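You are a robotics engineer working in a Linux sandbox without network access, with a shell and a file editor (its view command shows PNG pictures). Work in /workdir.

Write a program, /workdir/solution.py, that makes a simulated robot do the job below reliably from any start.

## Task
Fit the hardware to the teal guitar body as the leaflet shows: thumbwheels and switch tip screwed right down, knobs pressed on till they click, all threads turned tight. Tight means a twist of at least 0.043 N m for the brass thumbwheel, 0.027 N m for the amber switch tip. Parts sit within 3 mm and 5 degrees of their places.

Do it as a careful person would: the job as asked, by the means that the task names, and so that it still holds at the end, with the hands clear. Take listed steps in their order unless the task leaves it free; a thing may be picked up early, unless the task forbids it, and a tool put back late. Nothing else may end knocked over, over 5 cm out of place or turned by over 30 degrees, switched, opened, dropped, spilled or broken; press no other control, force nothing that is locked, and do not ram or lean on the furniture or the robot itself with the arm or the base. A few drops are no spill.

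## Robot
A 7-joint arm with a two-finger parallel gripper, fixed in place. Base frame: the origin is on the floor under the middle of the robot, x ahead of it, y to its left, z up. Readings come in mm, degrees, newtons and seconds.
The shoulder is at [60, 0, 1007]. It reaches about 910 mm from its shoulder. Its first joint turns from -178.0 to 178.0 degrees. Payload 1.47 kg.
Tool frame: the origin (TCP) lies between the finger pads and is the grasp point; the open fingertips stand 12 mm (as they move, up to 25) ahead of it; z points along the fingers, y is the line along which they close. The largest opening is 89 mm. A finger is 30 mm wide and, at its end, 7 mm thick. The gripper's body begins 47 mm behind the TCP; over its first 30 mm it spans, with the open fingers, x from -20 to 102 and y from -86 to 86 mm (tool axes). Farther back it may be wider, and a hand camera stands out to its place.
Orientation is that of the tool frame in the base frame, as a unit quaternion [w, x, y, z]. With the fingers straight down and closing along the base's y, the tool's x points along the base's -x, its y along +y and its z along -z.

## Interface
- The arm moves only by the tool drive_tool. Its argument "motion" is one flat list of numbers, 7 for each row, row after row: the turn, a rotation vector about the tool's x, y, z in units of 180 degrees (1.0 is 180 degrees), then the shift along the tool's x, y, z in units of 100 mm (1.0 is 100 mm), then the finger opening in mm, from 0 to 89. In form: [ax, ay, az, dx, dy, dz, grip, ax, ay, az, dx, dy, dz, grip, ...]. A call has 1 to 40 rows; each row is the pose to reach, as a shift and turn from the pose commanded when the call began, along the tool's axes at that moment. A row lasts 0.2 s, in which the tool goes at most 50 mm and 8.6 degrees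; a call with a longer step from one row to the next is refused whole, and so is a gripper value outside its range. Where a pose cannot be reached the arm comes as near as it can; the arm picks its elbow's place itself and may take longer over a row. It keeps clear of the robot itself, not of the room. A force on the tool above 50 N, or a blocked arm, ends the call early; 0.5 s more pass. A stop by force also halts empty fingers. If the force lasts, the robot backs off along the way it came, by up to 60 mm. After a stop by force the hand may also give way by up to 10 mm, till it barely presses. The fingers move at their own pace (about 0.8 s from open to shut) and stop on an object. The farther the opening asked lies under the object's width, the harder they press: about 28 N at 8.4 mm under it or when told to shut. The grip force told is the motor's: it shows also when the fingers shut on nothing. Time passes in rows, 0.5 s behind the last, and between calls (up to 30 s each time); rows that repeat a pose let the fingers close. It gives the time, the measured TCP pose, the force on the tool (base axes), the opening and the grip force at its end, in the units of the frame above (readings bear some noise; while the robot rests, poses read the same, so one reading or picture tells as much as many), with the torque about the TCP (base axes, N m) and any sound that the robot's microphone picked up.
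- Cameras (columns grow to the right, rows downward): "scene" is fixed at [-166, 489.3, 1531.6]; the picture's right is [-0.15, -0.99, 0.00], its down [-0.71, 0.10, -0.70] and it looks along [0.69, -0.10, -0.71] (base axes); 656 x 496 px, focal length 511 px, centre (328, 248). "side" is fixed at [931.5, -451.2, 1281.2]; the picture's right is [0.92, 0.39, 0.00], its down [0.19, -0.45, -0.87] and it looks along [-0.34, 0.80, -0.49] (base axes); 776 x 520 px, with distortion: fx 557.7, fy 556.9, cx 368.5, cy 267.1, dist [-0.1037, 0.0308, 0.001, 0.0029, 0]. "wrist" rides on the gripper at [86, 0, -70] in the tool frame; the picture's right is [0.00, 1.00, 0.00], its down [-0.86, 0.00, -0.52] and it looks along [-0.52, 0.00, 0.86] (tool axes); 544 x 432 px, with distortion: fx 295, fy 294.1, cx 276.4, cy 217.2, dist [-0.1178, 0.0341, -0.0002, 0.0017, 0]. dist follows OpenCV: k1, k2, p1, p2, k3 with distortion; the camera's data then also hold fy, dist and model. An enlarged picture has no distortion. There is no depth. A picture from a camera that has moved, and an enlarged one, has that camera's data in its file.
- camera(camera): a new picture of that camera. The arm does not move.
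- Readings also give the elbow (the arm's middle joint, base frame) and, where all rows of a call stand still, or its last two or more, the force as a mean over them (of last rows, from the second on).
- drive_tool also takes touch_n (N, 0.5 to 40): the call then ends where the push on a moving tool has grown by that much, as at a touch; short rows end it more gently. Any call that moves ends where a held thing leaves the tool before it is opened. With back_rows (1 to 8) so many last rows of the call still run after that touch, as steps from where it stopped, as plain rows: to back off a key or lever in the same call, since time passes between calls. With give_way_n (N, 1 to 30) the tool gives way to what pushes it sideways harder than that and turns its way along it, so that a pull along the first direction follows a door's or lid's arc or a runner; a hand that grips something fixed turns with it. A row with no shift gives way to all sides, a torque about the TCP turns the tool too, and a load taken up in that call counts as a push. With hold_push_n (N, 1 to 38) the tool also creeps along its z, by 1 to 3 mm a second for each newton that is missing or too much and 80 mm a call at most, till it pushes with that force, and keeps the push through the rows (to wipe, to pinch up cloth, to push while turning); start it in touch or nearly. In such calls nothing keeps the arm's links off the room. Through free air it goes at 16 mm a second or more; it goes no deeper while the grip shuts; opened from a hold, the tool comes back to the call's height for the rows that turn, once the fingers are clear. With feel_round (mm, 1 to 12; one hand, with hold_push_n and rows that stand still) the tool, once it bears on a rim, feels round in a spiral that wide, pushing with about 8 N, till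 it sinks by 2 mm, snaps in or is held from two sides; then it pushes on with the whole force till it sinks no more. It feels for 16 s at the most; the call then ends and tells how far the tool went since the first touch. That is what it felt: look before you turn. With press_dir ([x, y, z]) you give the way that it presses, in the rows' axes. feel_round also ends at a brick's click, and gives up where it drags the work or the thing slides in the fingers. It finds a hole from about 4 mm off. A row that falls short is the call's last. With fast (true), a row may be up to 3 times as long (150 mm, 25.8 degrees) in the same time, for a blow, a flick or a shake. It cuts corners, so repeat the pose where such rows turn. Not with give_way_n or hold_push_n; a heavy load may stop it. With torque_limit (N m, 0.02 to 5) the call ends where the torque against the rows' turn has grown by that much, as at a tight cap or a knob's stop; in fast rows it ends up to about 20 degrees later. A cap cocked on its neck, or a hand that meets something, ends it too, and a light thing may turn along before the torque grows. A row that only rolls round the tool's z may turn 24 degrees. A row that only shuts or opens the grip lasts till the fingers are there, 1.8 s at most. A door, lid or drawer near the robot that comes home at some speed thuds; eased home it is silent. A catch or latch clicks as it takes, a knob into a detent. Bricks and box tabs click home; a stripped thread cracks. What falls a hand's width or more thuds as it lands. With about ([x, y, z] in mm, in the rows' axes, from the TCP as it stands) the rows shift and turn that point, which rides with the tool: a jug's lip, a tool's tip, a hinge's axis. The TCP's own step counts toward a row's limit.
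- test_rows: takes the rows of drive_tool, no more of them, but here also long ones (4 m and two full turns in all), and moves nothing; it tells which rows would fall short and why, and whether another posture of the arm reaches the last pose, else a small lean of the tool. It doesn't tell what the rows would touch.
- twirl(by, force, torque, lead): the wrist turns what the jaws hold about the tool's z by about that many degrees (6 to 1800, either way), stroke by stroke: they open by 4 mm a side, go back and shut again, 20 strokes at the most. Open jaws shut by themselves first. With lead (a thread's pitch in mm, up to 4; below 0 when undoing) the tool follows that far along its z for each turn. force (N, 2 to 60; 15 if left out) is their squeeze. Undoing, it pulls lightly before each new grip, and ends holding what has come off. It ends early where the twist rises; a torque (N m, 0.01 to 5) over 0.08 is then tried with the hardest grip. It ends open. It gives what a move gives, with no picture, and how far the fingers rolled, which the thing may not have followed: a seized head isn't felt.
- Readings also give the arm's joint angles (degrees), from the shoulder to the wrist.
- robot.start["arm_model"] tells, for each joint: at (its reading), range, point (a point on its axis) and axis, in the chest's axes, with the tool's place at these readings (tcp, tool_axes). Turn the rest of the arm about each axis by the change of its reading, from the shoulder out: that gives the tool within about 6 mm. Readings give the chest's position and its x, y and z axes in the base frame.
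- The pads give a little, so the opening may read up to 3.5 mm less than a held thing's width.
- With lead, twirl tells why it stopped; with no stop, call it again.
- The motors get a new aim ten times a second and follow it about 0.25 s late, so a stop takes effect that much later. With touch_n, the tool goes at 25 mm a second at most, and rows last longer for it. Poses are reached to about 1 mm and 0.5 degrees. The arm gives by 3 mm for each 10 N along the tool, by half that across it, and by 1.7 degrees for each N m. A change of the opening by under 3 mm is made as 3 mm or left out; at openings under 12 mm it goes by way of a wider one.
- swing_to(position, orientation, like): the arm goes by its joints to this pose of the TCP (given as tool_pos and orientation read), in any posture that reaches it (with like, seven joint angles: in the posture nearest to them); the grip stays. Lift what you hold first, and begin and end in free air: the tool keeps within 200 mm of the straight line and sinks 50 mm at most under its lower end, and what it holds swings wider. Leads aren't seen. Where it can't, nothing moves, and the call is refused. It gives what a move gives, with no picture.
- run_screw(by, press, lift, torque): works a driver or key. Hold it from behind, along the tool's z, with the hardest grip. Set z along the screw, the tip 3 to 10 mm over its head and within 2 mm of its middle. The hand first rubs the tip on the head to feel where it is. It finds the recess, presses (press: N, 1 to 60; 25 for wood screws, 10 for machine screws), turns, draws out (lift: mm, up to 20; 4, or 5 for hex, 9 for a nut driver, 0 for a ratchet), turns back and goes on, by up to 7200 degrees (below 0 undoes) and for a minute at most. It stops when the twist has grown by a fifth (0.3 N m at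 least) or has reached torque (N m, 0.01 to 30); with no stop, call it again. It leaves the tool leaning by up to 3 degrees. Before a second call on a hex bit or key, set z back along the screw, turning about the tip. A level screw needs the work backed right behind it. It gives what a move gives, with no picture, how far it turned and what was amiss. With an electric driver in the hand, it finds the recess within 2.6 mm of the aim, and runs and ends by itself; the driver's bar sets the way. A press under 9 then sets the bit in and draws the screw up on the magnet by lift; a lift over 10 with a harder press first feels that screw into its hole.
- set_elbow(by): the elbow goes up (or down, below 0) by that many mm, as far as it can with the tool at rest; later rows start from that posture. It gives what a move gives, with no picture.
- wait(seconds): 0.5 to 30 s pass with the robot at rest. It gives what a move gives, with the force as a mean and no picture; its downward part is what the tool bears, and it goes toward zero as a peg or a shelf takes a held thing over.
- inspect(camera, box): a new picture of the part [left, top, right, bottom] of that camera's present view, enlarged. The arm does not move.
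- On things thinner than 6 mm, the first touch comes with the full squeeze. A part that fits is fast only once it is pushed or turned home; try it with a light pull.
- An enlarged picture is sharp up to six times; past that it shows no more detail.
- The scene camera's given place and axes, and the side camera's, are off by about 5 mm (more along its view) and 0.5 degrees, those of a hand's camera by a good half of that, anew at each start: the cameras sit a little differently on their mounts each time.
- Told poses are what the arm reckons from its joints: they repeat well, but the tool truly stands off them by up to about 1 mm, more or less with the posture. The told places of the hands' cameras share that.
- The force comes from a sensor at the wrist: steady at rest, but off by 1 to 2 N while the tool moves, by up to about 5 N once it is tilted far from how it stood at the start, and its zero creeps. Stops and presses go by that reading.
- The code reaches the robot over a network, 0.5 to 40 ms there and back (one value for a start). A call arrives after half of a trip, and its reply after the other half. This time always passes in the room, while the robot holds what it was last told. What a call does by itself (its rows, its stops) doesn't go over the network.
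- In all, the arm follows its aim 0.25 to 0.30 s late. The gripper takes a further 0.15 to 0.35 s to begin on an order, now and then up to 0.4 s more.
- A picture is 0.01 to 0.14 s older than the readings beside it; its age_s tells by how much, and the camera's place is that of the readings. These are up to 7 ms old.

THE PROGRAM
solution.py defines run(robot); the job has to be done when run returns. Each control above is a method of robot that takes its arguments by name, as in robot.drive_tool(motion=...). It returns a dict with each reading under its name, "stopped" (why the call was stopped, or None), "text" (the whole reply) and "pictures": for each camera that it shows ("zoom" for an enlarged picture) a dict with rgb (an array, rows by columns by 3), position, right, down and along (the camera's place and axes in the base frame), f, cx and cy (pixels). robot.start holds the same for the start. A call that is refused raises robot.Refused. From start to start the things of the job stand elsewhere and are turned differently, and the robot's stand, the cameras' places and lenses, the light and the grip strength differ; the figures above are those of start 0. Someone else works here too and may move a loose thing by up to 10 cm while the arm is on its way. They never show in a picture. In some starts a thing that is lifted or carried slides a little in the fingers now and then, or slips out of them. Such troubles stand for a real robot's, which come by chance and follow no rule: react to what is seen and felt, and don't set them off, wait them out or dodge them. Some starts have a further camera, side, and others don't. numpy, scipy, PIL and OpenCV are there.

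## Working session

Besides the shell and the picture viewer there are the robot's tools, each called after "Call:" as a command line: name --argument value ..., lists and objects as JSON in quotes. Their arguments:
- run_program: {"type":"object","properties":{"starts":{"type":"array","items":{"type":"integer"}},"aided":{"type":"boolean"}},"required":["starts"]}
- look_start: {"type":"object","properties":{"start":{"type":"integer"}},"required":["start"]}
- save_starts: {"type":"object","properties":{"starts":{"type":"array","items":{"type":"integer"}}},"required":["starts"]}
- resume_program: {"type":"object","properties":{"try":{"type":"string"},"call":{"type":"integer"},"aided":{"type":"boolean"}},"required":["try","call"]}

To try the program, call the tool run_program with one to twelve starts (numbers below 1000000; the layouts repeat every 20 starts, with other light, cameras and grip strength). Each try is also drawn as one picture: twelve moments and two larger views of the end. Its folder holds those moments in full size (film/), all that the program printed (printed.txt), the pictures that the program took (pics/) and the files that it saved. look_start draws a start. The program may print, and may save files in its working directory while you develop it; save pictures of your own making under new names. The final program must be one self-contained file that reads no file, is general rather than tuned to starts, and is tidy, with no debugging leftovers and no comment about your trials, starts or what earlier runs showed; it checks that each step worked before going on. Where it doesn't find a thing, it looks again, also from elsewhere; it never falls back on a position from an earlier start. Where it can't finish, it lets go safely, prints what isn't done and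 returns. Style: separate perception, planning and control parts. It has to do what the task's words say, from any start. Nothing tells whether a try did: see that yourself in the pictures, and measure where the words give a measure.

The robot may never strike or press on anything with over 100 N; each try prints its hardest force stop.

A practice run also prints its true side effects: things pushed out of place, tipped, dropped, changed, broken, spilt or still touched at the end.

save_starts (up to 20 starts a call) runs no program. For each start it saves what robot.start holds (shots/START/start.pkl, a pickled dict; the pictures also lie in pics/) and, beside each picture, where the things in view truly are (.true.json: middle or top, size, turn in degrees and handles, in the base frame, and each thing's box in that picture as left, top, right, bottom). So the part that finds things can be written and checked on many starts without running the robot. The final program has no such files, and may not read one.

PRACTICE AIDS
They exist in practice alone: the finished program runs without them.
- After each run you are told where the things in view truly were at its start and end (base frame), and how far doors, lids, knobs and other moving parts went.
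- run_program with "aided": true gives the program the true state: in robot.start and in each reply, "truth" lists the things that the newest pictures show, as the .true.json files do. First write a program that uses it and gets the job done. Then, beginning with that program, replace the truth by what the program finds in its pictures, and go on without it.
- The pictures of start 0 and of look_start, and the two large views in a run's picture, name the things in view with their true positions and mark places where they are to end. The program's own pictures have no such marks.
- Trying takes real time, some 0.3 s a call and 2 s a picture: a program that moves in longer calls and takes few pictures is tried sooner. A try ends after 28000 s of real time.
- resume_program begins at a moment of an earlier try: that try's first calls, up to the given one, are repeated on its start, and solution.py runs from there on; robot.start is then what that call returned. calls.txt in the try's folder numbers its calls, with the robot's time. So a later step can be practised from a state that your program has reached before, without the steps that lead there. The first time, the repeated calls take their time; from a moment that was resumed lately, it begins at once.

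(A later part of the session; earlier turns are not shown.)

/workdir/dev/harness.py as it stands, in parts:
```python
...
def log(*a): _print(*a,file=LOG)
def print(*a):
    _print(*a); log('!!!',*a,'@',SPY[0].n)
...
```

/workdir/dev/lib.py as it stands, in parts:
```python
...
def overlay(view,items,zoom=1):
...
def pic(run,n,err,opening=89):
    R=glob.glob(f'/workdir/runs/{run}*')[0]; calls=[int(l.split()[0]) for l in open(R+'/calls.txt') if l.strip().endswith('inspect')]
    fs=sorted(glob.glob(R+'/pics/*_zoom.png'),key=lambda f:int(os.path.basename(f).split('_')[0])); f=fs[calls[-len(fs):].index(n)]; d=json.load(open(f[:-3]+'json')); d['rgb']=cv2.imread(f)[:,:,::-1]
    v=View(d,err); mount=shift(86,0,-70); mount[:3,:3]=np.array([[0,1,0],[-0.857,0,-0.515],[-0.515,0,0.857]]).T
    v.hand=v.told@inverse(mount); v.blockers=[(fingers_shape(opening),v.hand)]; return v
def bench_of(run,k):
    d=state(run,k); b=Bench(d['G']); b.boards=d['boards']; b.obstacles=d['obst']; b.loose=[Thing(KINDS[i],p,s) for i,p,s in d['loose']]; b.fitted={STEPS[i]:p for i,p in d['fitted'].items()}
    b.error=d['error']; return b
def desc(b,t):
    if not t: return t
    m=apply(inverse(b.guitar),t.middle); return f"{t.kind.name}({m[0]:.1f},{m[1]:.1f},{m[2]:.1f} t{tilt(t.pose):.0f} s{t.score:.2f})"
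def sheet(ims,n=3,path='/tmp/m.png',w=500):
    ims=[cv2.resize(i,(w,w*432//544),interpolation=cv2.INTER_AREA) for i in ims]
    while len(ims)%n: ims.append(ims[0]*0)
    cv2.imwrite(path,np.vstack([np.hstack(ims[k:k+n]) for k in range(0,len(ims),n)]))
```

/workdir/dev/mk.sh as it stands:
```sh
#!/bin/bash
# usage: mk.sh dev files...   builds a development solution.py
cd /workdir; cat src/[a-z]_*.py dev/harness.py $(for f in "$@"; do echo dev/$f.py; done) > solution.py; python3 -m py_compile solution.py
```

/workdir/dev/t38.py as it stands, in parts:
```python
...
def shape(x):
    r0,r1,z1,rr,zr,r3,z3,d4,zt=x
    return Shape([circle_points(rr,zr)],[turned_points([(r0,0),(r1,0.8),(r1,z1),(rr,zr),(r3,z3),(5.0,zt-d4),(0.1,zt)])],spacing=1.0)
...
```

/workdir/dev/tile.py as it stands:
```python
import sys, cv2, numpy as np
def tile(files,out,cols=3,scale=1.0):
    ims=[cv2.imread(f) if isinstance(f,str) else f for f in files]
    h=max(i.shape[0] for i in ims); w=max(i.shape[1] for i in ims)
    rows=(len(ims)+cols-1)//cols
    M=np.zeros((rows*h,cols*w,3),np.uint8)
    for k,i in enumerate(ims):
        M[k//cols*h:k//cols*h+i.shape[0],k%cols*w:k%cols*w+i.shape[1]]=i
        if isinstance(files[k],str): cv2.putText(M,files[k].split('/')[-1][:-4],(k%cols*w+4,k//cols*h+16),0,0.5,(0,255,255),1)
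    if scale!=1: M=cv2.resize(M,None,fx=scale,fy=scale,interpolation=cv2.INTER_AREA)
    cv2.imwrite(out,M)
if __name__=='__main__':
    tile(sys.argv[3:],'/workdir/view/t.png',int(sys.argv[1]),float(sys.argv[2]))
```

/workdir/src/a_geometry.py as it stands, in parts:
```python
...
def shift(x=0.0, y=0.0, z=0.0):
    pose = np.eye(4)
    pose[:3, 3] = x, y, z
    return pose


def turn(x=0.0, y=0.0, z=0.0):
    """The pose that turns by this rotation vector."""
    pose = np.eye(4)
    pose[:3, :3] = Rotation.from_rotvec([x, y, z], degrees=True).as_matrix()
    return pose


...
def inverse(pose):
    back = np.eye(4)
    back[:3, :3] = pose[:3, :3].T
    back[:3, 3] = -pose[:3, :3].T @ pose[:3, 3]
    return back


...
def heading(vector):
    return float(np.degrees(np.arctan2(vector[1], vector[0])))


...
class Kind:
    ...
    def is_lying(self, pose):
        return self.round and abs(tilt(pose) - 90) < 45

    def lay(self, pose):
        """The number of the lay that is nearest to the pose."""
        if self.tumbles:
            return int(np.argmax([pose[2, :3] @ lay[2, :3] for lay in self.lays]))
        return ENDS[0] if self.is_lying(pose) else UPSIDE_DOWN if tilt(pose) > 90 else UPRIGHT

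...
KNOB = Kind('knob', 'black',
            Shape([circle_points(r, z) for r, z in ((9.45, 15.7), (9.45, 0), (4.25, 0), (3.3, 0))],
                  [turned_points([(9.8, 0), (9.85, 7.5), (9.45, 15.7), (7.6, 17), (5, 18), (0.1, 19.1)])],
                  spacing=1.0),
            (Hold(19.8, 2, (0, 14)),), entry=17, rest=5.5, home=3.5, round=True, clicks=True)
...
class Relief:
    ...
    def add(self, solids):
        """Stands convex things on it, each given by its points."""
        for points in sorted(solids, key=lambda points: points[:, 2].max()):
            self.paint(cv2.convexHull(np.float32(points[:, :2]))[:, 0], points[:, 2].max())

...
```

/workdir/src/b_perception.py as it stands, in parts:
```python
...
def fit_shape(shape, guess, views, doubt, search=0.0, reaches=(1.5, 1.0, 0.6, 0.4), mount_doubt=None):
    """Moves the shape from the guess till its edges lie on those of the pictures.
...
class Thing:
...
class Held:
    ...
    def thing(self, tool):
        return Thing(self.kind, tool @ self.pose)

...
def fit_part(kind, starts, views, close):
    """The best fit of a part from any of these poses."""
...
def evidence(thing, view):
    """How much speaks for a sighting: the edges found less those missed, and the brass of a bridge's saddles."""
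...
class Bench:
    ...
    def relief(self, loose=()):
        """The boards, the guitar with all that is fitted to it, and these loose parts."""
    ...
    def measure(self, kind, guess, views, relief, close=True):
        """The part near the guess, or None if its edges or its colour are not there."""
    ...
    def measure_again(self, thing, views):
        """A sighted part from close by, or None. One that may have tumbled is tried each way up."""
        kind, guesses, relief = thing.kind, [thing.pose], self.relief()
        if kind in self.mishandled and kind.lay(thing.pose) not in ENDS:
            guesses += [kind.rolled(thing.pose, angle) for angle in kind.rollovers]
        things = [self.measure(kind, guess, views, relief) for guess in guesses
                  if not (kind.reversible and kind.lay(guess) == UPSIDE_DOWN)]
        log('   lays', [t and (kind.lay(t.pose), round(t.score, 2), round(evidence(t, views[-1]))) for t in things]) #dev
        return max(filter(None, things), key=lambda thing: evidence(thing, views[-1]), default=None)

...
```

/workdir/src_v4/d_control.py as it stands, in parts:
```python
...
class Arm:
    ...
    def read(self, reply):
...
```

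```bash
cd /workdir && dev/L 038_start102 0 400 220 -q | grep -v '^seek' | head -120; ls runs/038_start102
```

```text
CASE 037_start102
  T 197 body 353,377,773 y-43 t0 | pickup 557,230,761 y-51 t0 | ring 506,144,752 y-42 t0 | pickup 716,179,758 y-32 t20 | ring 602,112,752 y35 t0 | bridge 160,669,755 y45 t0 | tailpi 192,702,754 y45 t0 | plate 56,566,757 y-45 t0 
round [247.7 443.5 761.02] ring(377.3,-24.9,-30.2 t0 s0.92) ring(284.5,-66.8,-30.3 t0 s0.81) pickub(264.0,31.2,-21.0 t0 s0.83) plate(-331.5,-62.6,-24.7 t0 s0.85) bridg(-325.8,83.0,-27.0 t0 s0.83) thumb(-367.4,40.7,-24.6 
STATE 10 call 4 cpu 3
===== knob (-80, -105)
lays [None, None]
examine knob(-384.3,-6.7,-24.5 t0 s0.88) None
lays [None, None]
examine knob(-384.3,-6.7,-24.5 t0 s0.88) None
lays [(4, 0.75, 58)]
examine knob(-219.3,-21.8,-32.2 t90 s0.73) knob(-218.9,-21.3,-31.6 t87 s0.75)
lays [(4, 0.48, -5)]
examine knob(-239.3,-21.6,-31.9 t88 s0.51) knob(-239.6,-22.2,-31.0 t83 s0.48)
!!! Trying again: the fingers cannot get at the knob. @ 15

===== knob (-80, -105)
round [155.7 523.9 761.02] ring(377.3,-24.9,-30.2 t0 s0.92) ring(284.5,-66.8,-30.3 t0 s0.81) pickub(264.0,31.2,-21.0 t0 s0.83) plate(-331.5,-62.6,-24.7 t0 s0.85) bridg(-325.8,83.0,-27.0 t0 s0.83) thumb(-367.4,40.7,-24.6 
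lays [(0, 0.94, 66), (1, 0.86, 80)]
examine knob(-91.3,-55.1,9.8 t6 s0.76) knob(-93.8,-55.6,14.0 t171 s0.86)
plan STAGED w20 f7.1 c2.9 o32/32 p-21/54 r-21/113 at [236.06 423.94 815.07]
lays [(1, np.float64(0.78), 63), (0, np.float64(0.73), 35)]
measured knob(-93.5,-54.4,10.8 t171 s0.78)
plan STAGED w20 f5.6 c3.3 o32/32 p-21/54 r-21/113 at [237.29 423.89 813.39]
  T 28 knob 236,409,798 y-26 t170
  T 29 knob 237,409,808 y-26 t170
  T 30 knob 370,504,803 y-144 t97
  T 32 knob 370,505,792 y-144 t97
[32] drive 12r g13.8 touch_n=5 t644.5 p[359.6,517.8,812.7] F[-0.4,-1.4,-0.6] T0.09 w18.4/18.6 ['stopped in row 9: touch']
[34] drive 6r g13.8 touch_n=5 t646.7 p[359.5,517.6,812.7] F[-0.7,-1.0,-0.8] T0.12 w18.4/18.7 ['stopped in row 3: touch']
  T 36 knob 368,507,792 y-140 t87
===== knob (-80, -105)
lays [(4, 0.66, 37)]
examine knob(-60.3,106.8,11.0 t97 s1.00) knob(-63.5,104.7,9.8 t91 s0.66)
plan w20 f-5.5 c2.6 o32/32 p61/-30 r-73/5 at [375.2 495.15 810.08]
lays [(4, np.float64(0.57), 16)]
measured knob(-65.1,106.1,10.1 t93 s0.57)
plan w20 f-5.1 c2.9 o32/32 p57/-36 r112/5 at [356.27 520.27 809.8 ]
  T 49 knob 367,506,798 y-139 t88
  T 50 knob 368,507,807 y-139 t88
  T 51 knob 206,352,820 y-51 t179
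held [ 0.57 -0.03 0.65 0.16 0.07 -0. ] 0.72 [ 0.41 -0.2 0.59 0.34 0.21 0. ] 0.77
track [ 0.81 -0.17 0.1 -0. 0. 0.08] 0.85
seat [-0.03 0.04 0.03 -0. 0. -0.02] 0.82
  T 54 knob 212,362,809 y-51 t179
[56] drive 9r g13.8 touch_n=5 t694.2 p[220.8,380.0,825.7] F[-0.3,-0.4,-0.2] T0.02 w18.0/16.4 ['stopped in row 3: touch']
[58] drive 9r g13.8 touch_n=5 t696.3 p[220.5,380.1,825.7] F[-0.6,-0.3,-0.4] T0.01 w18.0/17.1 ['stopped in row 3: touch']
left 14.75 slack 1.40
  T 60 knob 206,353,805 y-50 t176
[60] drive 3r g13.8 hold_push_n=8 feel_round=4 t711.5 p[215.3,371.4,817.8] F[-0.7,-0.3,-0.7] T0.04 w18.0/16.3 ['the tool went since the first touch: [-5.4, -9.1, -7.6]', 'stopped in row 3: it sank and bears again, or is 
[62] drive 6r g13.8 touch_n=5 t713.9 p[215.6,371.4,818.3] F[-0.6,-0.7,-0.5] T0.03 w18.0/16.3 ['stopped in row 4: touch']
[64] drive 5r g13.8 touch_n=5 t716.0 p[215.6,371.5,818.3] F[-0.6,-0.5,-0.4] T0.06 w18.0/16.8 ['stopped in row 3: touch']
left after feel 7.35
  T 66 knob 207,352,798 y-50 t176
[68] drive 2r g13.8 touch_n=5 t721.6 p[215.7,369.8,811.2] F[-0.5,-0.3,-0.1] T0.05 w18.0/16.9 ['stopped in row 2: touch']
[70] drive 2r g13.8 touch_n=5 t723.7 p[215.7,369.9,811.2] F[-0.3,-0.4,-0.4] T0.01 w18.0/17.1 ['stopped in row 2: touch']
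left after push 0.25
  T 72 knob 197,334,792 y-23 t87
track [-0.05 -0.14 0.05 -0. 0. 0.04] 0.88
check [-0.11 -0. -1.1 -0. -0.02 -0. ] 0.17
track [-0.75 1.2 -0.02 0. -0. 0.05] 0.73
check [ 0.01 0.05 0.61 -0.01 0.01 0. ] 0.04
!!! Trying again: the knob does not sit in its place. @ 76

===== knob (-80, -105)
track [ 0.38 -0.59 -0.03 0. -0. 0. ] 0.91
check [-0. 0.05 -3.65 -0.02 -0. 0. ] 0.07
[81] set_e by=300 t741.2 p[209.3,357.7,868.4] F[-0.6,0.2,-0.5] T-0.03 w88.7/0.1 ['out of reach, approached as far as the arm can: row 1']
round [173. 338.1 761.15] ring(376.8,-26.4,-30.3 t0 s0.92) ring(283.9,-68.0,-30.4 t0 s0.81) pickub(263.7,30.0,-21.1 t0 s0.83) plate(-332.0,-61.9,-24.8 t0 s0.85) bridg(-325.9,83.8,-27.1 t0 s0.83) thumb(-367.7,41.6,-24.7 t
lays [(4, 0.93, 66)]
examine knob(-71.5,-137.6,9.8 t90 s0.92) knob(-71.5,-137.3,10.2 t88 s0.93)
plan STAGED w20 f-8.5 c0.8 o32/32 p2/-0 r2/-117 at [194.82 330.25 810.35]
lays [(4, np.float64(0.94), 65)]
measured knob(-71.4,-137.1,10.0 t88 s0.94)
plan STAGED w20 f-8.5 c0.8 o32/32 p2/-0 r2/-117 at [195.06 330.35 810.09]
  T 92 knob 197,333,799 y-24 t87
  T 93 knob 196,334,808 y-24 t87
  T 94 knob 296,546,805 y93 t89
  T 96 knob 297,546,792 y93 t89
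[96] drive 12r g13.8 touch_n=5 t783.1 p[300.1,546.6,810.0] F[-1.1,-0.4,-0.3] T-0.01 w19.0/16.2 ['stopped in row 10: touch']
[98] drive 5r g13.8 touch_n=5 t785.3 p[300.1,546.6,810.0] F[-1.2,-0.1,-0.5] T-0.01 w19.0/16.6 ['stopped in row 3: touch']
  T 100 knob 297,546,792 y95 t87
===== knob (-80, -105)
lays [(4, 0.81, 71)]
examine knob(-141.2,86.6,10.1 t90 s1.00) knob(-141.4,86.3,10.5 t86 s0.81)
plan w20 f-5.5 c2.6 o32/32 p56/-30 r65/5 at [283.25 544.65 810.56]
lays [(4, np.float64(0.83), 50)]
measured knob(-141.4,87.2,11.4 t86 s0.83)
plan w20 f-5.5 c2.6 o32/32 p56/-30 r64/5 at [283.92 545.41 810.65]
  T 110 knob 297,546,798 y95 t87
  T 111 knob 297,546,807 y95 t87
  T 112 knob 206,350,824 y175 t1
held [ 0.52 -0.21 0.38 0.87 0.06 0. ] 0.82 [ 0.47 -0.99 0.1 1.25 0.15 0. ] 0.95
track [ 0.52 -0.35 0. -0. -0. -0.16] 0.86
seat [ 0.04 0.04 -0.01 0. -0. -0. ] 0.73
  T 115 knob 212,361,811 y174 t0
  T 117 knob 212,363,797 y175 t0
[117] drive 9r g13.8 touch_n=5 t825.2 p[220.7,380.0,811.5] F[-1.0,1.1,0.2] T0.05 w19.0/16.0 ['stopped in row 9: touch']
[119] drive 2r g13.8 touch_n=5 t827.4 p[220.7,380.0,811.5] F[-1.0,1.0,-0.1] T0.04 w19.0/16.4 ['stopped in row 2: touch']
left 0.56 slack 1.48
track [-0.27 -0.45 -0.01 0. -0. 0.06] 0.91
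check [ 0.13 0.11 -0.45 -0. 0.04 0. ] 0.90
[130] drive 10r g0.0 touch_n=2 t842.5 p[211.8,362.9,830.0] F[-0.8,0.0,-0.3] T-0.02 w0.0/22.8 ['stopped in row 8: touch']
  T 135 knob 212,364,796 y178 t2
  T 137 knob 212,364,795 y178 t0
[137] drive 3r g0.0 t850.6 p[211.7,362.7,828.5] F[-2.5,-1.9,13.1] T-0.03 w0.0/22.0 ['heard: snap']
track [-0.4 0.56 -0.03 0. -0. 0.09] 0.92
check [ 0.05 0.1 -1.5 -0.05 0.04 0. ] 0.95
calls.txt
film
film.png
log.txt
o0006_examine0.jpg
o0008_examine0.jpg
o0011_examine0.jpg
o0014_examine0.jpg
o0021_examine0.jpg
o0024_take0.jpg
o0024_take1.jpg
o0039_examine0.jpg
o0042_take0.jpg
o0042_take1.jpg
o0052_held0.jpg
o0053_track0.jpg
o0074_check0.jpg
o0074_track0.jpg
o0076_check0.jpg
o0076_track0.jpg
o0080_check0.jpg
o0080_track0.jpg
o0085_examine0.jpg
o0088_take0.jpg
o0088_take1.jpg
o0103_examine0.jpg
o0106_take0.jpg
o0106_take1.jpg
o0113_held0.jpg
o0114_track0.jpg
o0123_check0.jpg
o0123_track0.jpg
o0140_check0.jpg
o0140_track0.jpg
pics
printed.txt
solution.py
state10.pkl
```

```bash
cd /workdir && cat dev/lib.py | head -80; python3 - <<'E'
import cv2,numpy as np
d='runs/038_start102/'
fs=['o0021_examine0','o0024_take1','o0039_examine0','o0042_take1','o0052_held0','o0103_examine0']
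ims=[cv2.resize(cv2.imread(d+f+'.jpg'),(500,400)) for f in fs]
cv2.imwrite('view/a.png',np.vstack([np.hstack(ims[:3]),np.hstack(ims[3:])]))
E
```

```text
import glob, pickle, sys, json, time, os
sys.path.insert(0,'/workdir/dev')
for f in sorted(glob.glob('/workdir/src/[a-z]_*.py')): exec(compile(open(f).read(),f,'exec'))
from tile import tile
np.set_printoptions(suppress=True,precision=2,linewidth=160)
log=lambda *a:None; show=lambda *a:None
def load(run,name): return pickle.load(open(glob.glob(f'/workdir/runs/{run}*/{name}.pkl')[0],'rb'))
def overlay(view,items,zoom=1):
    im=view.image[:,:,::-1].astype(np.uint8).copy()
    if zoom!=1: im=cv2.resize(im,None,fx=zoom,fy=zoom,interpolation=cv2.INTER_CUBIC)
    for shape,pose in items:
        m=visible_edges(shape,pose,view)
        if m is None: continue
        m=match_edges(m,0.5)
        ok=m.found&(abs(m.misfit(pose))<0.5+0.2*m.scale)
        for u,o in zip((view.project(apply(pose,m.points))+.5)*zoom-.5,ok):
            cv2.circle(im,(int(u[0]*16),int(u[1]*16)),12,(255,0,255) if o else (255,255,0),-1,cv2.LINE_AA,4)
    return im
def view(d,err=None,hand=True):
    v=View(d,err)
    if hand: v.blockers=[(fingers_shape(d.get('opening',89)),d['hand'])]
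    return v
def survey(s): return pickle.load(open(sorted(glob.glob(f'/workdir/runs/*_start{s}/survey.pkl'))[-1],'rb'))
def state(run,k): return pickle.load(open(glob.glob(f'/workdir/runs/{run}*/state{k}.pkl')[0],'rb'))
def pic(run,n,err,opening=89):
    R=glob.glob(f'/workdir/runs/{run}*')[0]; calls=[int(l.split()[0]) for l in open(R+'/calls.txt') if l.strip().endswith('inspect')]
    fs=sorted(glob.glob(R+'/pics/*_zoom.png'),key=lambda f:int(os.path.basename(f).split('_')[0])); f=fs[calls[-len(fs):].index(n)]; d=json.load(open(f[:-3]+'json')); d['rgb']=cv2.imread(f)[:,:,::-1]
    v=View(d,err); mount=shift(86,0,-70); mount[:3,:3]=np.array([[0,1,0],[-0.857,0,-0.515],[-0.515,0,0.857]]).T
    v.hand=v.told@inverse(mount); v.blockers=[(fingers_shape(opening),v.hand)]; return v
def bench_of(run,k):
    d=state(run,k); b=Bench(d['G']); b.boards=d['boards']; b.obstacles=d['obst']; b.loose=[Thing(KINDS[i],p,s) for i,p,s in d['loose']]; b.fitted={STEPS[i]:p for i,p in d['fitted'].items()}
    b.error=d['error']; return b
def desc(b,t):
    if not t: return t
    m=apply(inverse(b.guitar),t.middle); return f"{t.kind.name}({m[0]:.1f},{m[1]:.1f},{m[2]:.1f} t{tilt(t.pose):.0f} s{t.score:.2f})"
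def sheet(ims,n=3,path='/tmp/m.png',w=500):
    ims=[cv2.resize(i,(w,w*432//544),interpolation=cv2.INTER_AREA) for i in ims]
    while len(ims)%n: ims.append(ims[0]*0)
    cv2.imwrite(path,np.vstack([np.hstack(ims[k:k+n]) for k in range(0,len(ims),n)]))
```

View /workdir/view/a.png

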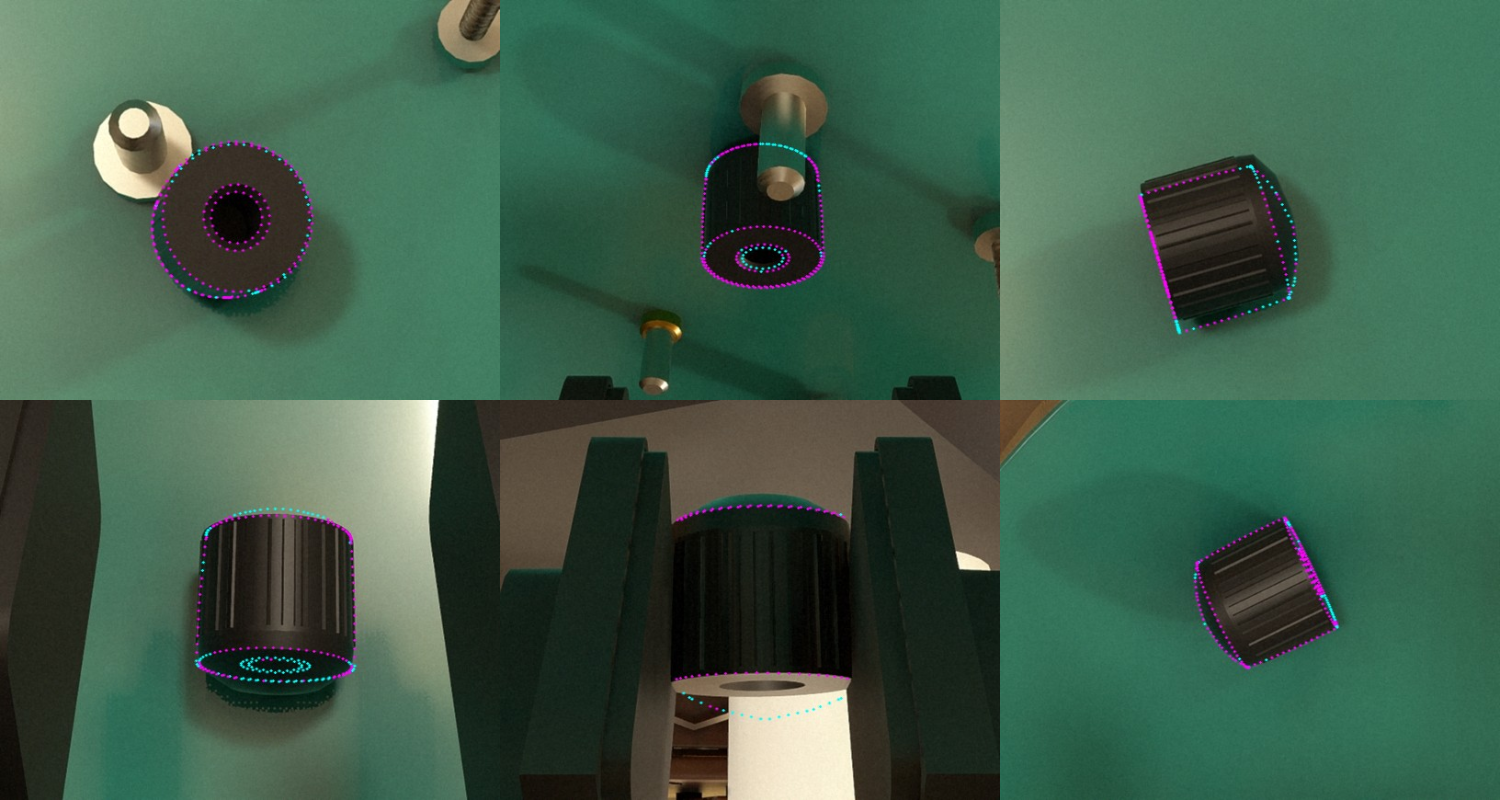

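```bash
cd /workdir && cat > dev/t54.py <<'E'
exec(open('/workdir/dev/lib.py').read())
b=bench_of('038_start102',10); b.mishandled.add(KNOB)
import re
v1=pic('038_start102',39,b.error,89); v2=pic('038_start102',42,b.error,32)
rel=b.relief()
G=b.guitar
ims=[]
for name,views in (('v1',[v1]),('v2',[v2]),('both',[v1,v2])):
    print(name)
    res=[]
    for yaw in range(0,360,24):
        g=G@shift(-63.5,104.7,9.8)@turn(z=yaw)@turn(x=90)@shift(*-KNOB.shape.middle)
        f=fit_part(KNOB,[g],views,True)
        res.append((round(f.score,2),yaw,round(heading((inverse(G)@f.pose)[:3,2])),desc(b,Thing(KNOB,f.pose,f.score)),f))
    res.sort(key=lambda r:-r[0])
    for r in res[:5]: print('  ',r[:4])
    ims+=[overlay(v,[(KNOB.shape,res[0][4].pose)]) for v in views]
sheet(ims,2,'/workdir/view/a.png',600)
E
python3 dev/t54.py
```

```text
Traceback (most recent call last):
  File "/workdir/dev/t54.py", line 4, in <module>
    v1=pic('038_start102',39,b.error,89); v2=pic('038_start102',42,b.error,32)
  File "<string>", line 27, in pic
ValueError: 39 is not in list
```

```bash
cd /workdir && grep -n inspect runs/038_start102/calls.txt | tail -32 | head -14; ls runs/038_start102/pics | head -30; grep -c . runs/038_start102/calls.txt; grep -n '^ *\[3[0-9]\]\|^ *\[4[0-4]\]' runs/038_start102/log.txt | cut -c1-120
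```

```text
238:238 514.8 s inspect
249:249 540.4 s inspect
251:251 544.7 s inspect
253:253 550.1 s inspect
254:254 551.2 s inspect
256:256 556.4 s inspect
257:257 557.0 s inspect
259:259 569.7 s inspect
260:260 570.4 s inspect
264:264 580.2 s inspect
266:266 607.4 s inspect
267:267 608.6 s inspect
269:269 618.5 s inspect
284:284 655.5 s inspect
283_wrist.json
283_wrist.png
287_zoom.json
287_zoom.png
289_zoom.json
289_zoom.png
292_zoom.json
292_zoom.png
293_zoom.json
293_zoom.png
295_zoom.json
295_zoom.png
296_zoom.json
296_zoom.png
298_zoom.json
298_zoom.png
299_zoom.json
299_zoom.png
304_zoom.json
304_zoom.png
306_zoom.json
306_zoom.png
307_zoom.json
307_zoom.png
310_zoom.json
310_zoom.png
326_zoom.json
326_zoom.png
327_zoom.json
327_zoom.png
386
94:   [30] drive 25r g13.8 t641.1 p[359.7,517.1,823.7] F[-0.2,-1.0,-1.8] T0.12 w18.4/19.1 q[89,70,-32,48,-14,98,123] 
96:   [31] wait  t642.1 p[359.8,517.4,824.1] F[-0.1,-0.9,-1.3] T0.08 w18.4/19.1 q[89,70,-32,48,-14,98,123] 
98:   [32] drive 12r g13.8 touch_n=5 t644.5 p[359.6,517.8,812.7] F[-0.4,-1.4,-0.6] T0.09 w18.4/18.6 q[89,71,-31,47,-14,9
100:   [33] wait  t645.5 p[359.6,517.8,812.7] F[-0.3,-1.3,-1.0] T0.1 w18.4/19.2 q[89,71,-31,47,-14,97,124] 
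102:   [34] drive 6r g13.8 touch_n=5 t646.7 p[359.5,517.6,812.7] F[-0.7,-1.0,-0.8] T0.12 w18.4/18.7 q[89,71,-31,47,-14,9
104:   [35] wait  t647.7 p[359.5,517.7,812.7] F[-0.7,-0.9,-1.0] T0.12 w18.4/18.6 q[89,71,-31,47,-14,97,124] 
106:   [36] drive 3r g32.0 t649.3 p[359.6,517.8,812.7] F[-0.8,-0.7,-1.1] T0.14 w31.6/0.0 q[89,71,-31,47,-14,97,124] 
108:   [37] drive 5r g32.0 t650.8 p[359.4,517.3,862.6] F[-0.6,-1.1,-1.5] T0.14 w31.6/0.1 q[89,67,-32,47,-15,100,121] 
111:   [38] drive 15r g89.0 t655.5 p[321.6,484.9,909.1] F[0.2,-0.8,-1.0] T0.05 w88.4/0.0 q[101,9,-36,128,-59,25,94] 
118:   [41] drive 19r g32.0 t662.5 p[376.0,495.6,860.2] F[-0.1,0.6,-0.1] T-0.06 w31.6/0.1 q[20,80,50,43,-167,-71,80] 
124:   [43] drive 3r g32.0 t666.7 p[376.1,495.0,899.8] F[-0.3,0.4,-0.2] T-0.09 w31.6/0.1 q[22,73,40,45,-155,-73,78] 
126:   [44] drive 7r g32.0 t668.7 p[302.6,378.4,1039.2] F[-0.2,0.7,0.3] T-0.06 w31.6/0.2 q[-7,35,48,95,-141,-70,70] 
```

```bash
cd /workdir && sed -i "s/pic('038_start102',39,/pic('038_start102',284,/; s/pic('038_start102',42,/pic('038_start102',287,/" dev/t54.py && sed -n 283,288p runs/038_start102/calls.txt && python3 dev/t54.py
```

```text
283 655.5 s drive_tool
284 655.5 s inspect
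285 656.1 s inspect
286 662.5 s drive_tool
287 662.5 s inspect
288 666.7 s drive_tool
v1
   (0.57, 96, -6, 'knob(-63.6,104.7,9.7 t91 s0.57)')
   (0.55, 264, 172, 'knob(-66.3,106.6,9.9 t90 s0.55)')
   (0.54, 72, -7, 'knob(-63.2,104.7,10.1 t89 s0.54)')
   (0.47, 336, -112, 'knob(-65.0,104.3,9.9 t90 s0.47)')
   (0.39, 240, 151, 'knob(-63.8,104.5,9.6 t91 s0.39)')
v2
   (0.88, 72, -8, 'knob(-61.7,105.6,10.4 t87 s0.88)')
   (0.51, 168, 79, 'knob(-61.9,107.2,9.6 t91 s0.51)')
   (0.45, 0, -94, 'knob(-64.2,105.0,10.1 t88 s0.45)')
   (0.45, 336, -110, 'knob(-64.7,104.9,9.7 t91 s0.45)')
   (0.44, 96, -1, 'knob(-61.8,105.0,10.2 t88 s0.44)')
both
   (np.float64(0.54), 264, 172, 'knob(-65.0,106.1,9.9 t93 s0.54)')
   (np.float64(0.53), 72, -11, 'knob(-62.2,105.7,10.0 t91 s0.53)')
   (np.float64(0.47), 96, -6, 'knob(-63.1,104.0,9.1 t94 s0.47)')
   (np.float64(0.4), 0, -93, 'knob(-64.1,105.0,10.5 t88 s0.40)')
   (np.float64(0.39), 336, -112, 'knob(-64.5,104.5,9.7 t91 s0.39)')
```

```bash
cd /workdir && cat > dev/t54.py <<'E'
exec(open('/workdir/dev/lib.py').read())
b=bench_of('038_start102',10); b.mishandled.add(KNOB)
v1=pic('038_start102',284,b.error,89); v2=pic('038_start102',287,b.error,32)
G=b.guitar
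g=G@shift(-63.5,104.7,9.8)@turn(z=72)@turn(x=90)@shift(*-KNOB.shape.middle)
f=fit_part(KNOB,[g],[v2],True)
print(desc(b,Thing(KNOB,f.pose,f.score)))
f1=fit_shape(KNOB.shape,f.pose,[v1],(2,2,2,3,3,3)); print(desc(b,Thing(KNOB,f1.pose,f1.score)))
f2=fit_part(KNOB,[f.pose],[v1],True); print(desc(b,Thing(KNOB,f2.pose,f2.score)))
t=Thing(KNOB,g)
for vs in ([v1],[v2],[v1,v2]): print(desc(b,b.measure_again(t,vs)))
sheet([overlay(v1,[(KNOB.shape,f1.pose)]),overlay(v1,[(KNOB.shape,f2.pose)]),overlay(v2,[(KNOB.shape,f.pose)])],3,'/workdir/view/a.png',544)
E
python3 dev/t54.py
```

```text
knob(-61.7,105.6,10.4 t87 s0.88)
knob(-62.9,105.7,12.5 t88 s0.91)
knob(-62.8,106.1,10.5 t87 s0.85)
knob(-63.2,105.5,14.4 t90 s0.79)
knob(-61.6,105.6,10.5 t87 s0.87)
knob(-65.1,106.2,10.1 t93 s0.58)
```

View /workdir/view/a.png

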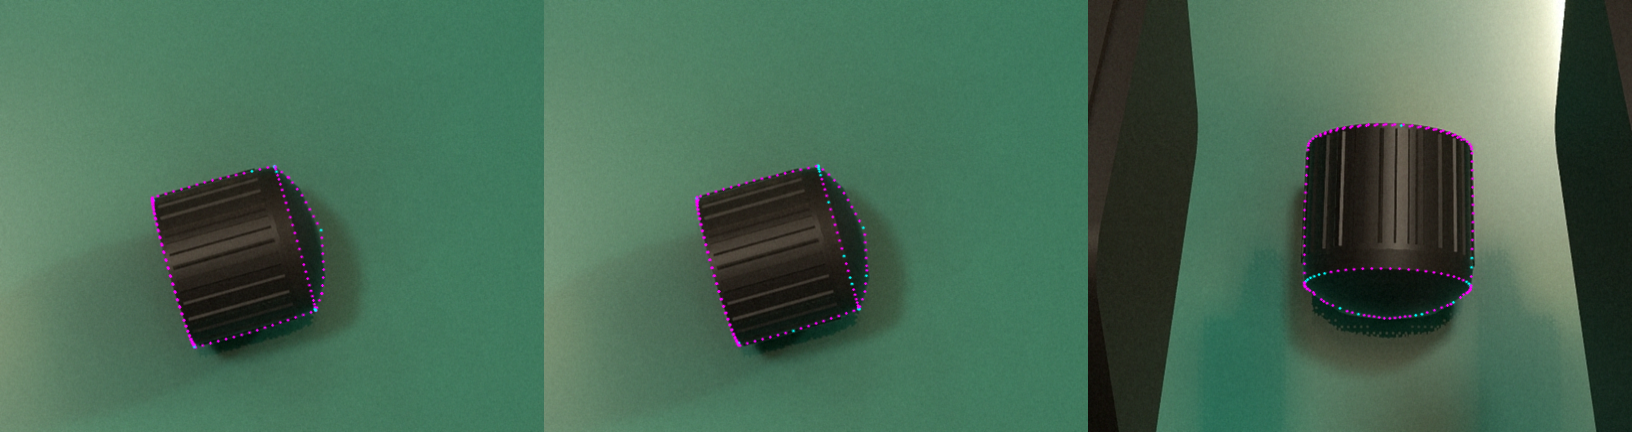

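```bash
cd /workdir && ls runs/037_start102/pics 2>/dev/null | head -3; grep -h '^measured \(knob\|tip\)' runs/03[4-7]_*/log.txt | sed -E 's/.*(knob|tip)\(.* t([0-9]+) s([0-9.]+)\)/\1 \2 \3/' | awk '{k=$1" "($2>45?"lying":"up"); a[k]=a[k]" "$3} END{for(k in a) print k, a[k]}'; grep -c 'measured None' runs/037_*/log.txt;  grep -h '!!!' runs/037_*/log.txt | sed 's/@.*//' | sort | uniq -c
```

```text
tip lying  0.96 1.00 0.97 0.96 0.98 0.99 0.96 0.94 0.93 0.98 0.88 0.95 0.92 0.98 0.91 0.95 0.95 0.95 0.90 0.97 0.96 1.00 0.97
tip up  0.97 0.96 1.00 0.99 0.99 0.98 0.97 0.99 1.00 0.98 0.99 0.92 0.99 1.00 0.95 0.98 0.93 0.96 0.90 1.00 0.99
knob lying  0.88 0.84 0.83 0.85 0.91 0.88 0.85 0.91 0.65 0.82 0.86 0.89 0.89 0.80 0.86 0.84 0.88 0.95 0.82 0.86 0.88 0.84
knob up  0.95 0.95 0.96 0.97 0.94 0.95 0.95 0.97 0.97 0.95 0.95 0.96 0.93 0.96 0.95 0.52 0.97 0.94 0.97 0.97 0.95 0.95 0.95 0.93 0.97 0.93 0.97 0.96 0.98 0.96 0.97 0.96 0.97 0.92 0.95 0.72 0.74 0.95 0.96 0.96 0.93 0.90 0.95 0.97 0.92 0.94 0.88 0.97 0.84 0.80 0.96 0.96 0.89 0.95 0.95 0.96 0.96 0.92 0.92 0.97 0.94 0.96 0.95 0.93 0.95 0.93 0.96
runs/037_start100/log.txt:0
runs/037_start101/log.txt:0
runs/037_start102/log.txt:0
runs/037_start103/log.txt:0
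runs/037_start104/log.txt:0
runs/037_start105/log.txt:0
runs/037_start106/log.txt:0
runs/037_start107/log.txt:0
      8 !!! All the hardware is fitted. 
     60 !!! Trying again: inj. 
      2 !!! Trying again: the arm did not get where it was sent. 
      1 !!! Trying again: the fingers cannot get at the knob. 
      1 !!! Trying again: the fingers cannot get at the switch tip. 
      3 !!! Trying again: the knob does not sit in its place. 
```

```bash
cd /workdir && cat src/d_control.py
```

```text
# =============================================================================
# Control
# =============================================================================

class Setback(Exception):
    """Something went wrong that another attempt may mend."""


class Cramped(Setback):
    """The arm fell short of a pose."""


def reading_pose(reply):
    w, x, y, z = reply['orientation']
    pose = shift(*reply['tool_pos'])
    pose[:3, :3] = Rotation.from_quat([x, y, z, w]).as_matrix()
    return pose


class Arm:
    """Moves the tool by poses in the base frame and keeps the latest readings."""
    GIVE_ALONG, GIVE_ACROSS = 0.3, 0.15     # mm for each newton

    def __init__(self, robot):
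        self.robot = robot
        self.kinematics = Kinematics(robot.start)
        self.held = None
        self.clicks = 0
        self.cramped = False    # a move fell short, and the posture has not been renewed since
        self.read(robot.start)
        self.zero = self.wrench
        self.aim = self.pose
        self.grip = min(89.0, self.opening)

    def read(self, reply):
        self.pose = reading_pose(reply)
        self.joints = np.array(reply['joint angles'])
        self.wrench = np.r_[reply.get('mean force', reply['force']), reply['ft_torque']]
        self.opening = reply['gripper_width']
        self.squeeze = reply['finger_force']
        self.clicks += any(sound in str(reply.get('heard')) for sound in ('snap', 'click'))
        return reply

    @property
    def load(self):
        """The force and the torque on the tool since it was last tared."""
        return self.wrench - self.zero

    def wait(self):
        self.read(self.robot.wait(seconds=0.5))

    def tare(self):
        self.zero = self.wrench

    def follow(self, poses, **options):
        """Sends the poses as rows. Returns whether the tool went the whole way."""
        for first in range(0, len(poses), 40):
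            steps = [pose_step(inverse(self.aim) @ pose) for pose in poses[first:first + 40]]
            motion = [float(n) for s in steps for n in (*s[3:] / 180, *s[:3] / 100, self.grip)]
            reply = self.read(self.robot.drive_tool(motion=motion, **options))
            short = 'out of reach' in reply['text']
            self.aim = self.commanded(self.aim @ step_pose(steps[-1]), reply['text'], short, options)
            if self.held and (self.squeeze < 3 or 'left the tool' in reply['text']):
                self.held = None
                raise Setback('the part slipped out of the fingers')
            if reply['stopped'] or short:
                return False
        return True

    def commanded(self, target, text, short, options):
        """The pose that the robot aims at after a call toward the target."""
        miss = (self.pose - target)[:3, 3]
        if 'now the measured one' in text or 'feel_round' in options:
            return self.pose
        if "on the row's line" in text:
            way = unit((target - self.aim)[:3, 3])
            target = shift(*way * (miss @ way)) @ target
        elif 'hold_push_n' in options:
            target = raised(target, miss[2] - self.GIVE_ALONG * self.load[2])
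        miss = np.linalg.norm((self.pose - target)[:3, 3]) - self.GIVE_ALONG * np.linalg.norm(self.wrench[:3])
        strayed = miss > 3 or turn_between(target, self.pose) > 2.5
        return self.pose if strayed and not short else target

    def move(self, target, stride=40.0, rest=0, **options):
        """Goes straight to the target, by at most stride in a row."""
        return self.follow(straight_rows(self.aim, target, stride) + [target] * rest, **options)

    def travel(self, rows):
        if not self.follow(rows + rows[-1:]):
            self.cramped = True
            raise Cramped('the arm did not get where it was sent')

    def raise_elbow(self):
        for _ in range(3):
            if self.kinematics.elbow_sag(self.joints) < 120:
                break
            reply = self.read(self.robot.set_elbow(by=300))
            self.aim = self.pose
            if reply['stopped'] or 'out of reach' in reply['text']:
                break

    def swing(self, target):
        """Goes to the target by the joints, and arrives with the elbow up."""
        x, y, z, w = Rotation.from_matrix(target[:3, :3]).as_quat().tolist()
        self.read(self.robot.swing_to(position=target[:3, 3].tolist(), orientation=[w, x, y, z],
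                                      like=self.kinematics.solve(target).tolist()))
        self.aim, self.cramped = self.pose, False

        self.grip = float(np.clip(opening, 0, 89))
        self.follow([self.aim] * 3)

    def settle(self, target, tries=4):
        """Corrects the aim till the measured pose is at the target."""
        for _ in range(tries):
            miss = (target - self.pose)[:3, 3]
            if np.hypot(*miss[:2]) < 0.35 and abs(miss[2]) < 1.0:
                break
            self.move(between(self.aim, target @ inverse(self.pose) @ self.aim, 0.7), rest=2)

    def eased(self):
        """The aim, shifted so that the sideways load wanes."""
        return shift(*np.clip(self.GIVE_ACROSS * self.load[:2], -1, 1)) @ self.aim


class Hand:
    """What the fingers do: take, put on, let go, screw and press."""
    SQUEEZE = 6.0       # how far under a part's width the fingers are sent
    STAND_OFF = 50.0

    def __init__(self, arm):
        self.arm = arm
        self.clear = 89.0   # how far the fingers have room to open

    def stand_off(self, tool):
        return shift(*way_up(tool) * self.STAND_OFF) @ tool

    def reach(self, tool):
        """Goes down round a part. Returns whether nothing stopped the fingers well before."""
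        arm = self.arm
        arm.tare()
        if not arm.move(tool, stride=4, rest=1, touch_n=4):
            if np.linalg.norm((arm.pose - tool)[:3, 3]) > 2.5:
                return False
            arm.move(raised(arm.aim, 0.7), rest=1)
        return True

    def close(self, width, extra=0.0):
        arm = self.arm
        arm.set_grip(width - self.SQUEEZE - extra)
        if arm.squeeze < 8:
            arm.wait()
        if arm.squeeze < 8 or abs(arm.opening - width) > 4.5:
            raise Setback('the fingers did not close on the part as they should')

    def take(self, kind, stance, width):
        arm = self.arm
        self.close(width)
        arm.held = Held(kind, inverse(arm.pose) @ stance.part, width, stance)
        self.lift()

    def lift(self):
        """Draws the held part up, unless it is stuck and would take the guitar along."""
        arm = self.arm
        start = arm.aim
        for height in (7, 16):
            arm.move(shift(*way_up(start) * height) @ start, stride=4, rest=2)
            if arm.load[2] < -7:
                arm.move(start, stride=3, rest=2)
                self.let_go()
                raise Setback('the part is stuck')

    def let_go(self):
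        arm = self.arm
        arm.held = None
        arm.set_grip(self.clear)
        arm.move(self.stand_off(arm.aim), stride=15, rest=1)

    def sink(self, level):
        """Lowers the tool toward the level while it gives way; returns the height that is left."""
        arm = self.arm
        for count in range(5):
            before = arm.pose[2, 3]
            arm.move(raised(arm.eased(), level - 2.5 - arm.aim[2, 3]), stride=2, touch_n=5)
            arm.wait()
            if arm.pose[2, 3] < level or count and before - arm.pose[2, 3] < 0.5:
                break
        return arm.pose[2, 3] - level

    def feel(self):
        """Searches for the way in with a part that stands on a rim or a post."""
        arm = self.arm
        arm.follow([arm.aim] * 3, hold_push_n=8, feel_round=4, press_dir=(-arm.aim[2, :3]).tolist())

    def push(self):
        """Pushes a part that has entered, and lets its guides lead the hand."""
        arm = self.arm
        arm.follow([arm.aim] * 8, hold_push_n=8, give_way_n=1, press_dir=(-arm.aim[2, :3]).tolist())

    def rub(self):
        """Circles a little under a light load, so that a part slips off a ledge."""
        arm = self.arm
        part = arm.aim @ arm.held.pose
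        middle = shift(*part[:3, 3] + (0, 0, (arm.load[2] - 3) * arm.GIVE_ALONG))
        rows = [middle @ turn(z=twist) @ shift(*offset) @ shift(*-part[:3, 3]) @ arm.aim
                for twist in (0.6, -0.6) for offset in circle_points(1.2, 0, count=8)]
        arm.follow(rows + [middle @ shift(*-part[:3, 3]) @ arm.aim] * 2)

    def put_on(self, tool, depth, slack):
        """Lowers the held part by the depth to this pose of the tool, and helps it on if it catches.

        Returns the height that is left. Up to the slack, it needs no help.
        """
        arm = self.arm
        above = raised(tool, depth + 3)
        arm.move(above, stride=10, rest=2)
        arm.settle(above)
        arm.tare()
        left = self.sink(tool[2, 3])
        log('left', left, 'slack', slack) #dev
        remedies = ((self.rub, self.push) if left < 3.5 else
                    (self.push, self.feel, self.push) if left < depth - 1.7 else
                    (self.feel, self.push, self.feel))
        for remedy in remedies:
            if left > slack:
                remedy()
                arm.move(raised(arm.aim, 1.5), rest=2)
                left = self.sink(tool[2, 3])
                log('left after', remedy.__name__, left) #dev
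        return left

    def stroke(self, start, joint, stride):
        """Rows that roll the tool from the start till its last joint stands at this angle."""
        angle = joint - self.arm.joints[6]
        return [start @ turn(z=turned) for turned in np.linspace(0, angle, int(abs(angle) / stride) + 2)]

    def screw(self, kind, grip_point):
        """Turns a part down its thread, stroke by stroke, till it is tight."""
        arm, width = self.arm, kind.holds[0].width
        if not self.reach(tool_pose(grip_point, camera_side(arm.aim))):
            raise Setback(f'the fingers do not get round the {kind.name}')
        for _ in range(14):
            rows = self.stroke(tool_pose(grip_point, camera_side(arm.aim)), -115, 20)
            arm.follow(rows + rows[-1:] * 2)
            arm.tare()
            self.close(width)
            grip_point = grip_point + (arm.eased() - arm.aim)[:3, 3]
            if not arm.follow(self.stroke(arm.aim, 105, 15)[1:], hold_push_n=3, torque_limit=0.05):
                if self.tighten(kind, width):
                    return self.let_go()
            arm.set_grip(self.clear)
        raise Setback('the thread did not get tight')

    def tighten(self, kind, width):
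        """Turns on in small steps with the hardest grip. Returns whether the twist is ample."""
        arm = self.arm
        self.close(width, extra=3)
        slack = 0
        while slack < 6 and arm.joints[6] < 160:
            arm.follow([arm.aim @ turn(z=4)] * 3)
            twist = arm.load[5]
            slack += twist < 0.035
            if twist > 2.5 * kind.twist:
                arm.wait()
                if (twist + arm.load[5]) / 2 > 2.5 * kind.twist:
                    return True
        return False

    def slide(self, way):
        """Pushes what stands beside the fingers gently this way. Returns how far they went."""
        arm = self.arm
        start = arm.pose
        arm.move(shift(*way) @ arm.aim, stride=3, rest=2, touch_n=15)
        gone = (arm.pose - start)[:3, 3]
        arm.move(shift(*-4 * unit(way)) @ arm.aim, rest=1)
        return gone

    def press(self, tool):
        """Presses with the shut fingertips, which meet the part at this pose, till it clicks."""
        arm = self.arm
        clicks = arm.clicks
        arm.move(raised(tool, 4), stride=15, rest=2)
        arm.settle(raised(tool, 4))
        arm.tare()
        arm.move(raised(arm.aim, -9), stride=1, touch_n=2)
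        for _ in range(20):
            if arm.clicks > clicks or arm.load[2] > 45:
                break
            arm.move(raised(arm.eased(), -1.0), rest=2)
        arm.move(self.stand_off(arm.aim), stride=10, rest=1)
        return arm.clicks > clicks


class Camera:
    """The hand's camera, with the error of its mount once that is known."""

    def __init__(self, arm):
        self.arm = arm
        self.wide = View(arm.robot.start['pictures']['wrist'])
        self.told_mount = inverse(arm.pose) @ self.wide.told
        self.error = np.eye(4)

    @property
    def mount(self):
        return self.told_mount @ self.error

    def look(self, points=None):
        """A picture that is enlarged as far as it still holds the points."""
        size = self.wide.size
        low, high = np.zeros(2), size
        if points is not None:
            pixels = self.wide.pixels(apply(inverse(self.arm.pose @ self.mount), points))
            pixels = pixels.clip(0, size)
            half = size / 2 * np.clip((np.ptp(pixels, axis=0) / size).max(), 1 / 6, 1)
            middle = np.clip((pixels.min(0) + pixels.max(0)) / 2, half, size - half)
            low, high = middle - half, middle + half
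        reply = self.arm.robot.inspect(camera='wrist', box=[int(n) for n in (*low, *high)])
        return View(reply['pictures']['zoom'], self.error,
                    [(fingers_shape(round(self.arm.opening)), self.arm.pose)])

    def look_at(self, shape, pose, margin):
        return self.look(apply(pose, shape.bounds(margin)))

    def look_past(self, points):
        """A picture in which what the hand holds counts as being in the way."""
        held = self.arm.held
        return self.look(points).behind([(held.kind.shape, self.arm.pose @ held.pose)] if held else [])

    def look_ahead(self):
        """A picture of the middle two thirds of the camera's field."""
        return self.look(apply(self.arm.pose @ self.mount, box_corners((-180, 180), (-150, 110), (280,))))

    def calibrate(self):
        """Finds the error of the mount from pictures of the open fingers. Returns whether it could."""
        arm = self.arm
        views = [self.look(apply(arm.pose, box_corners((-18, 18), (side * 41, side * 58), (-15, 18))))
                 for side in (-1, 1)]
        for view in views:
            view.blockers = []
        fit = fit_shape(fingertips_shape(arm.opening), arm.pose, views, [1e-3] * 6, search=8,
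                        mount_doubt=(3, 3, 3, 0.25, 0.25, 0.25))
        log('fingers', pose_step(inverse(views[0].told) @ views[0].pose), fit.score) #dev
        if fit.score > 0.3:
            self.error = inverse(views[0].told) @ views[0].pose
        return fit.score > 0.3
```

```bash
cd /workdir && cat dev/ed.py | head -30 && python3 - <<'E'
p='/workdir/src/b_perception.py'
s=open(p).read()
old="""        log('   lays', [t and (kind.lay(t.pose), round(t.score, 2), round(evidence(t, views[-1]))) for t in things]) #dev
"""
new="""        if kind.is_lying(thing.pose) and len(views) > 1 and not (things[0] and things[0].score > 0.75):
            things.append(self.measure(kind, thing.pose, views[-1:], relief))   # it may have rolled on
"""+old
assert old in s
open(p,'w').write(s.replace(old,new))
E
python3 dev/t54.py; dev/mk.sh r
```

```text
def sub(path, old, new, count=1):
    s=open(path).read()
    assert s.count(old)>=1, (path, old[:60])
    assert count!=1 or s.count(old)==1, ('multiple', path, old[:60])
    open(path,'w').write(s.replace(old,new))
def cut(path, start, end, new):
    s=open(path).read(); i=s.index(start); j=s.index(end,i) if end else len(s)
    open(path,'w').write(s[:i]+new+s[j:])
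A,B,C,D,E=[f'/workdir/src/{n}.py' for n in ('a_geometry','b_perception','c_planning','d_control','e_job')]
knob(-61.7,105.6,10.4 t87 s0.88)
knob(-62.9,105.7,12.5 t88 s0.91)
knob(-62.8,106.1,10.5 t87 s0.85)
knob(-63.2,105.5,14.4 t90 s0.79)
knob(-61.6,105.6,10.5 t87 s0.87)
knob(-61.6,105.6,10.5 t87 s0.87)
```

Call:
resume_program --try "037_start104" --call 149 --aided true

```text
start 104: the program ran to its end; ended at 466 s after 71 calls; force stops 0; side effects: none; picture: runs/039_start104/film.png
truly, at the start (base frame, mm): teal guitar body middle [421.0, -123.0, 773.0], turned -88.0 degrees; black bridge pickup middle [490.0, -410.0, 761.0], turned -90.0 degrees; cream pickup ring middle [370.0, -410.0, 752.0], turned -90.0 degrees; gold neck pickup middle [536.0, -487.0, 761.0], turned 63.0 degrees; cream pickup ring middle [311.0, -531.0, 750.0], turned -47.0 degrees; six-saddle bridge middle [478.0, 219.0, 755.0], turned 3.0 degrees; black tailpiece middle [524.0, 222.0, 754.0], turned 3.0 degrees; white control plate middle [332.0, 212.0, 757.0], turned -87.0 degrees; brass thumbwheel middle [432.0, 257.0, 757.0], turned -87.0 degrees; black dome knob middle [383.0, 269.0, 757.0], turned -87.0 degrees; brass thumbwheel middle [436.0, 177.0, 757.0], turned -87.0 degrees; black dome knob middle [386.0, 215.0, 757.0], turned -87.0 degrees; amber switch tip middle [389.0, 160.0, 757.0], turned -87.0 degrees; hardware board middle [422.0, 216.0, 750.0], turned -87.0 degrees
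truly, at the end (base frame, mm): teal guitar body middle [420.0, -123.0, 773.0], turned -88.0 degrees; black bridge pickup middle [490.0, -410.0, 761.0], turned -90.0 degrees; cream pickup ring middle [370.0, -410.0, 752.0], turned -90.0 degrees; gold neck pickup middle [536.0, -487.0, 761.0], turned 63.0 degrees; cream pickup ring middle [311.0, -531.0, 750.0], turned -47.0 degrees; six-saddle bridge middle [478.0, 219.0, 755.0], turned 3.0 degrees; black tailpiece middle [524.0, 222.0, 754.0], turned 3.0 degrees; white control plate middle [332.0, 212.0, 757.0], turned -87.0 degrees; brass thumbwheel middle [432.0, 257.0, 757.0], turned -87.0 degrees; black dome knob middle [383.0, 269.0, 757.0], turned -87.0 degrees; brass thumbwheel middle [436.0, 177.0, 757.0], turned -87.0 degrees; black dome knob middle [313.0, -32.0, 795.0], turned -80.0 degrees; amber switch tip middle [314.0, -82.0, 799.0], turned -144.0 degrees; hardware board middle [422.0, 216.0, 750.0], turned -87.0 degrees
```

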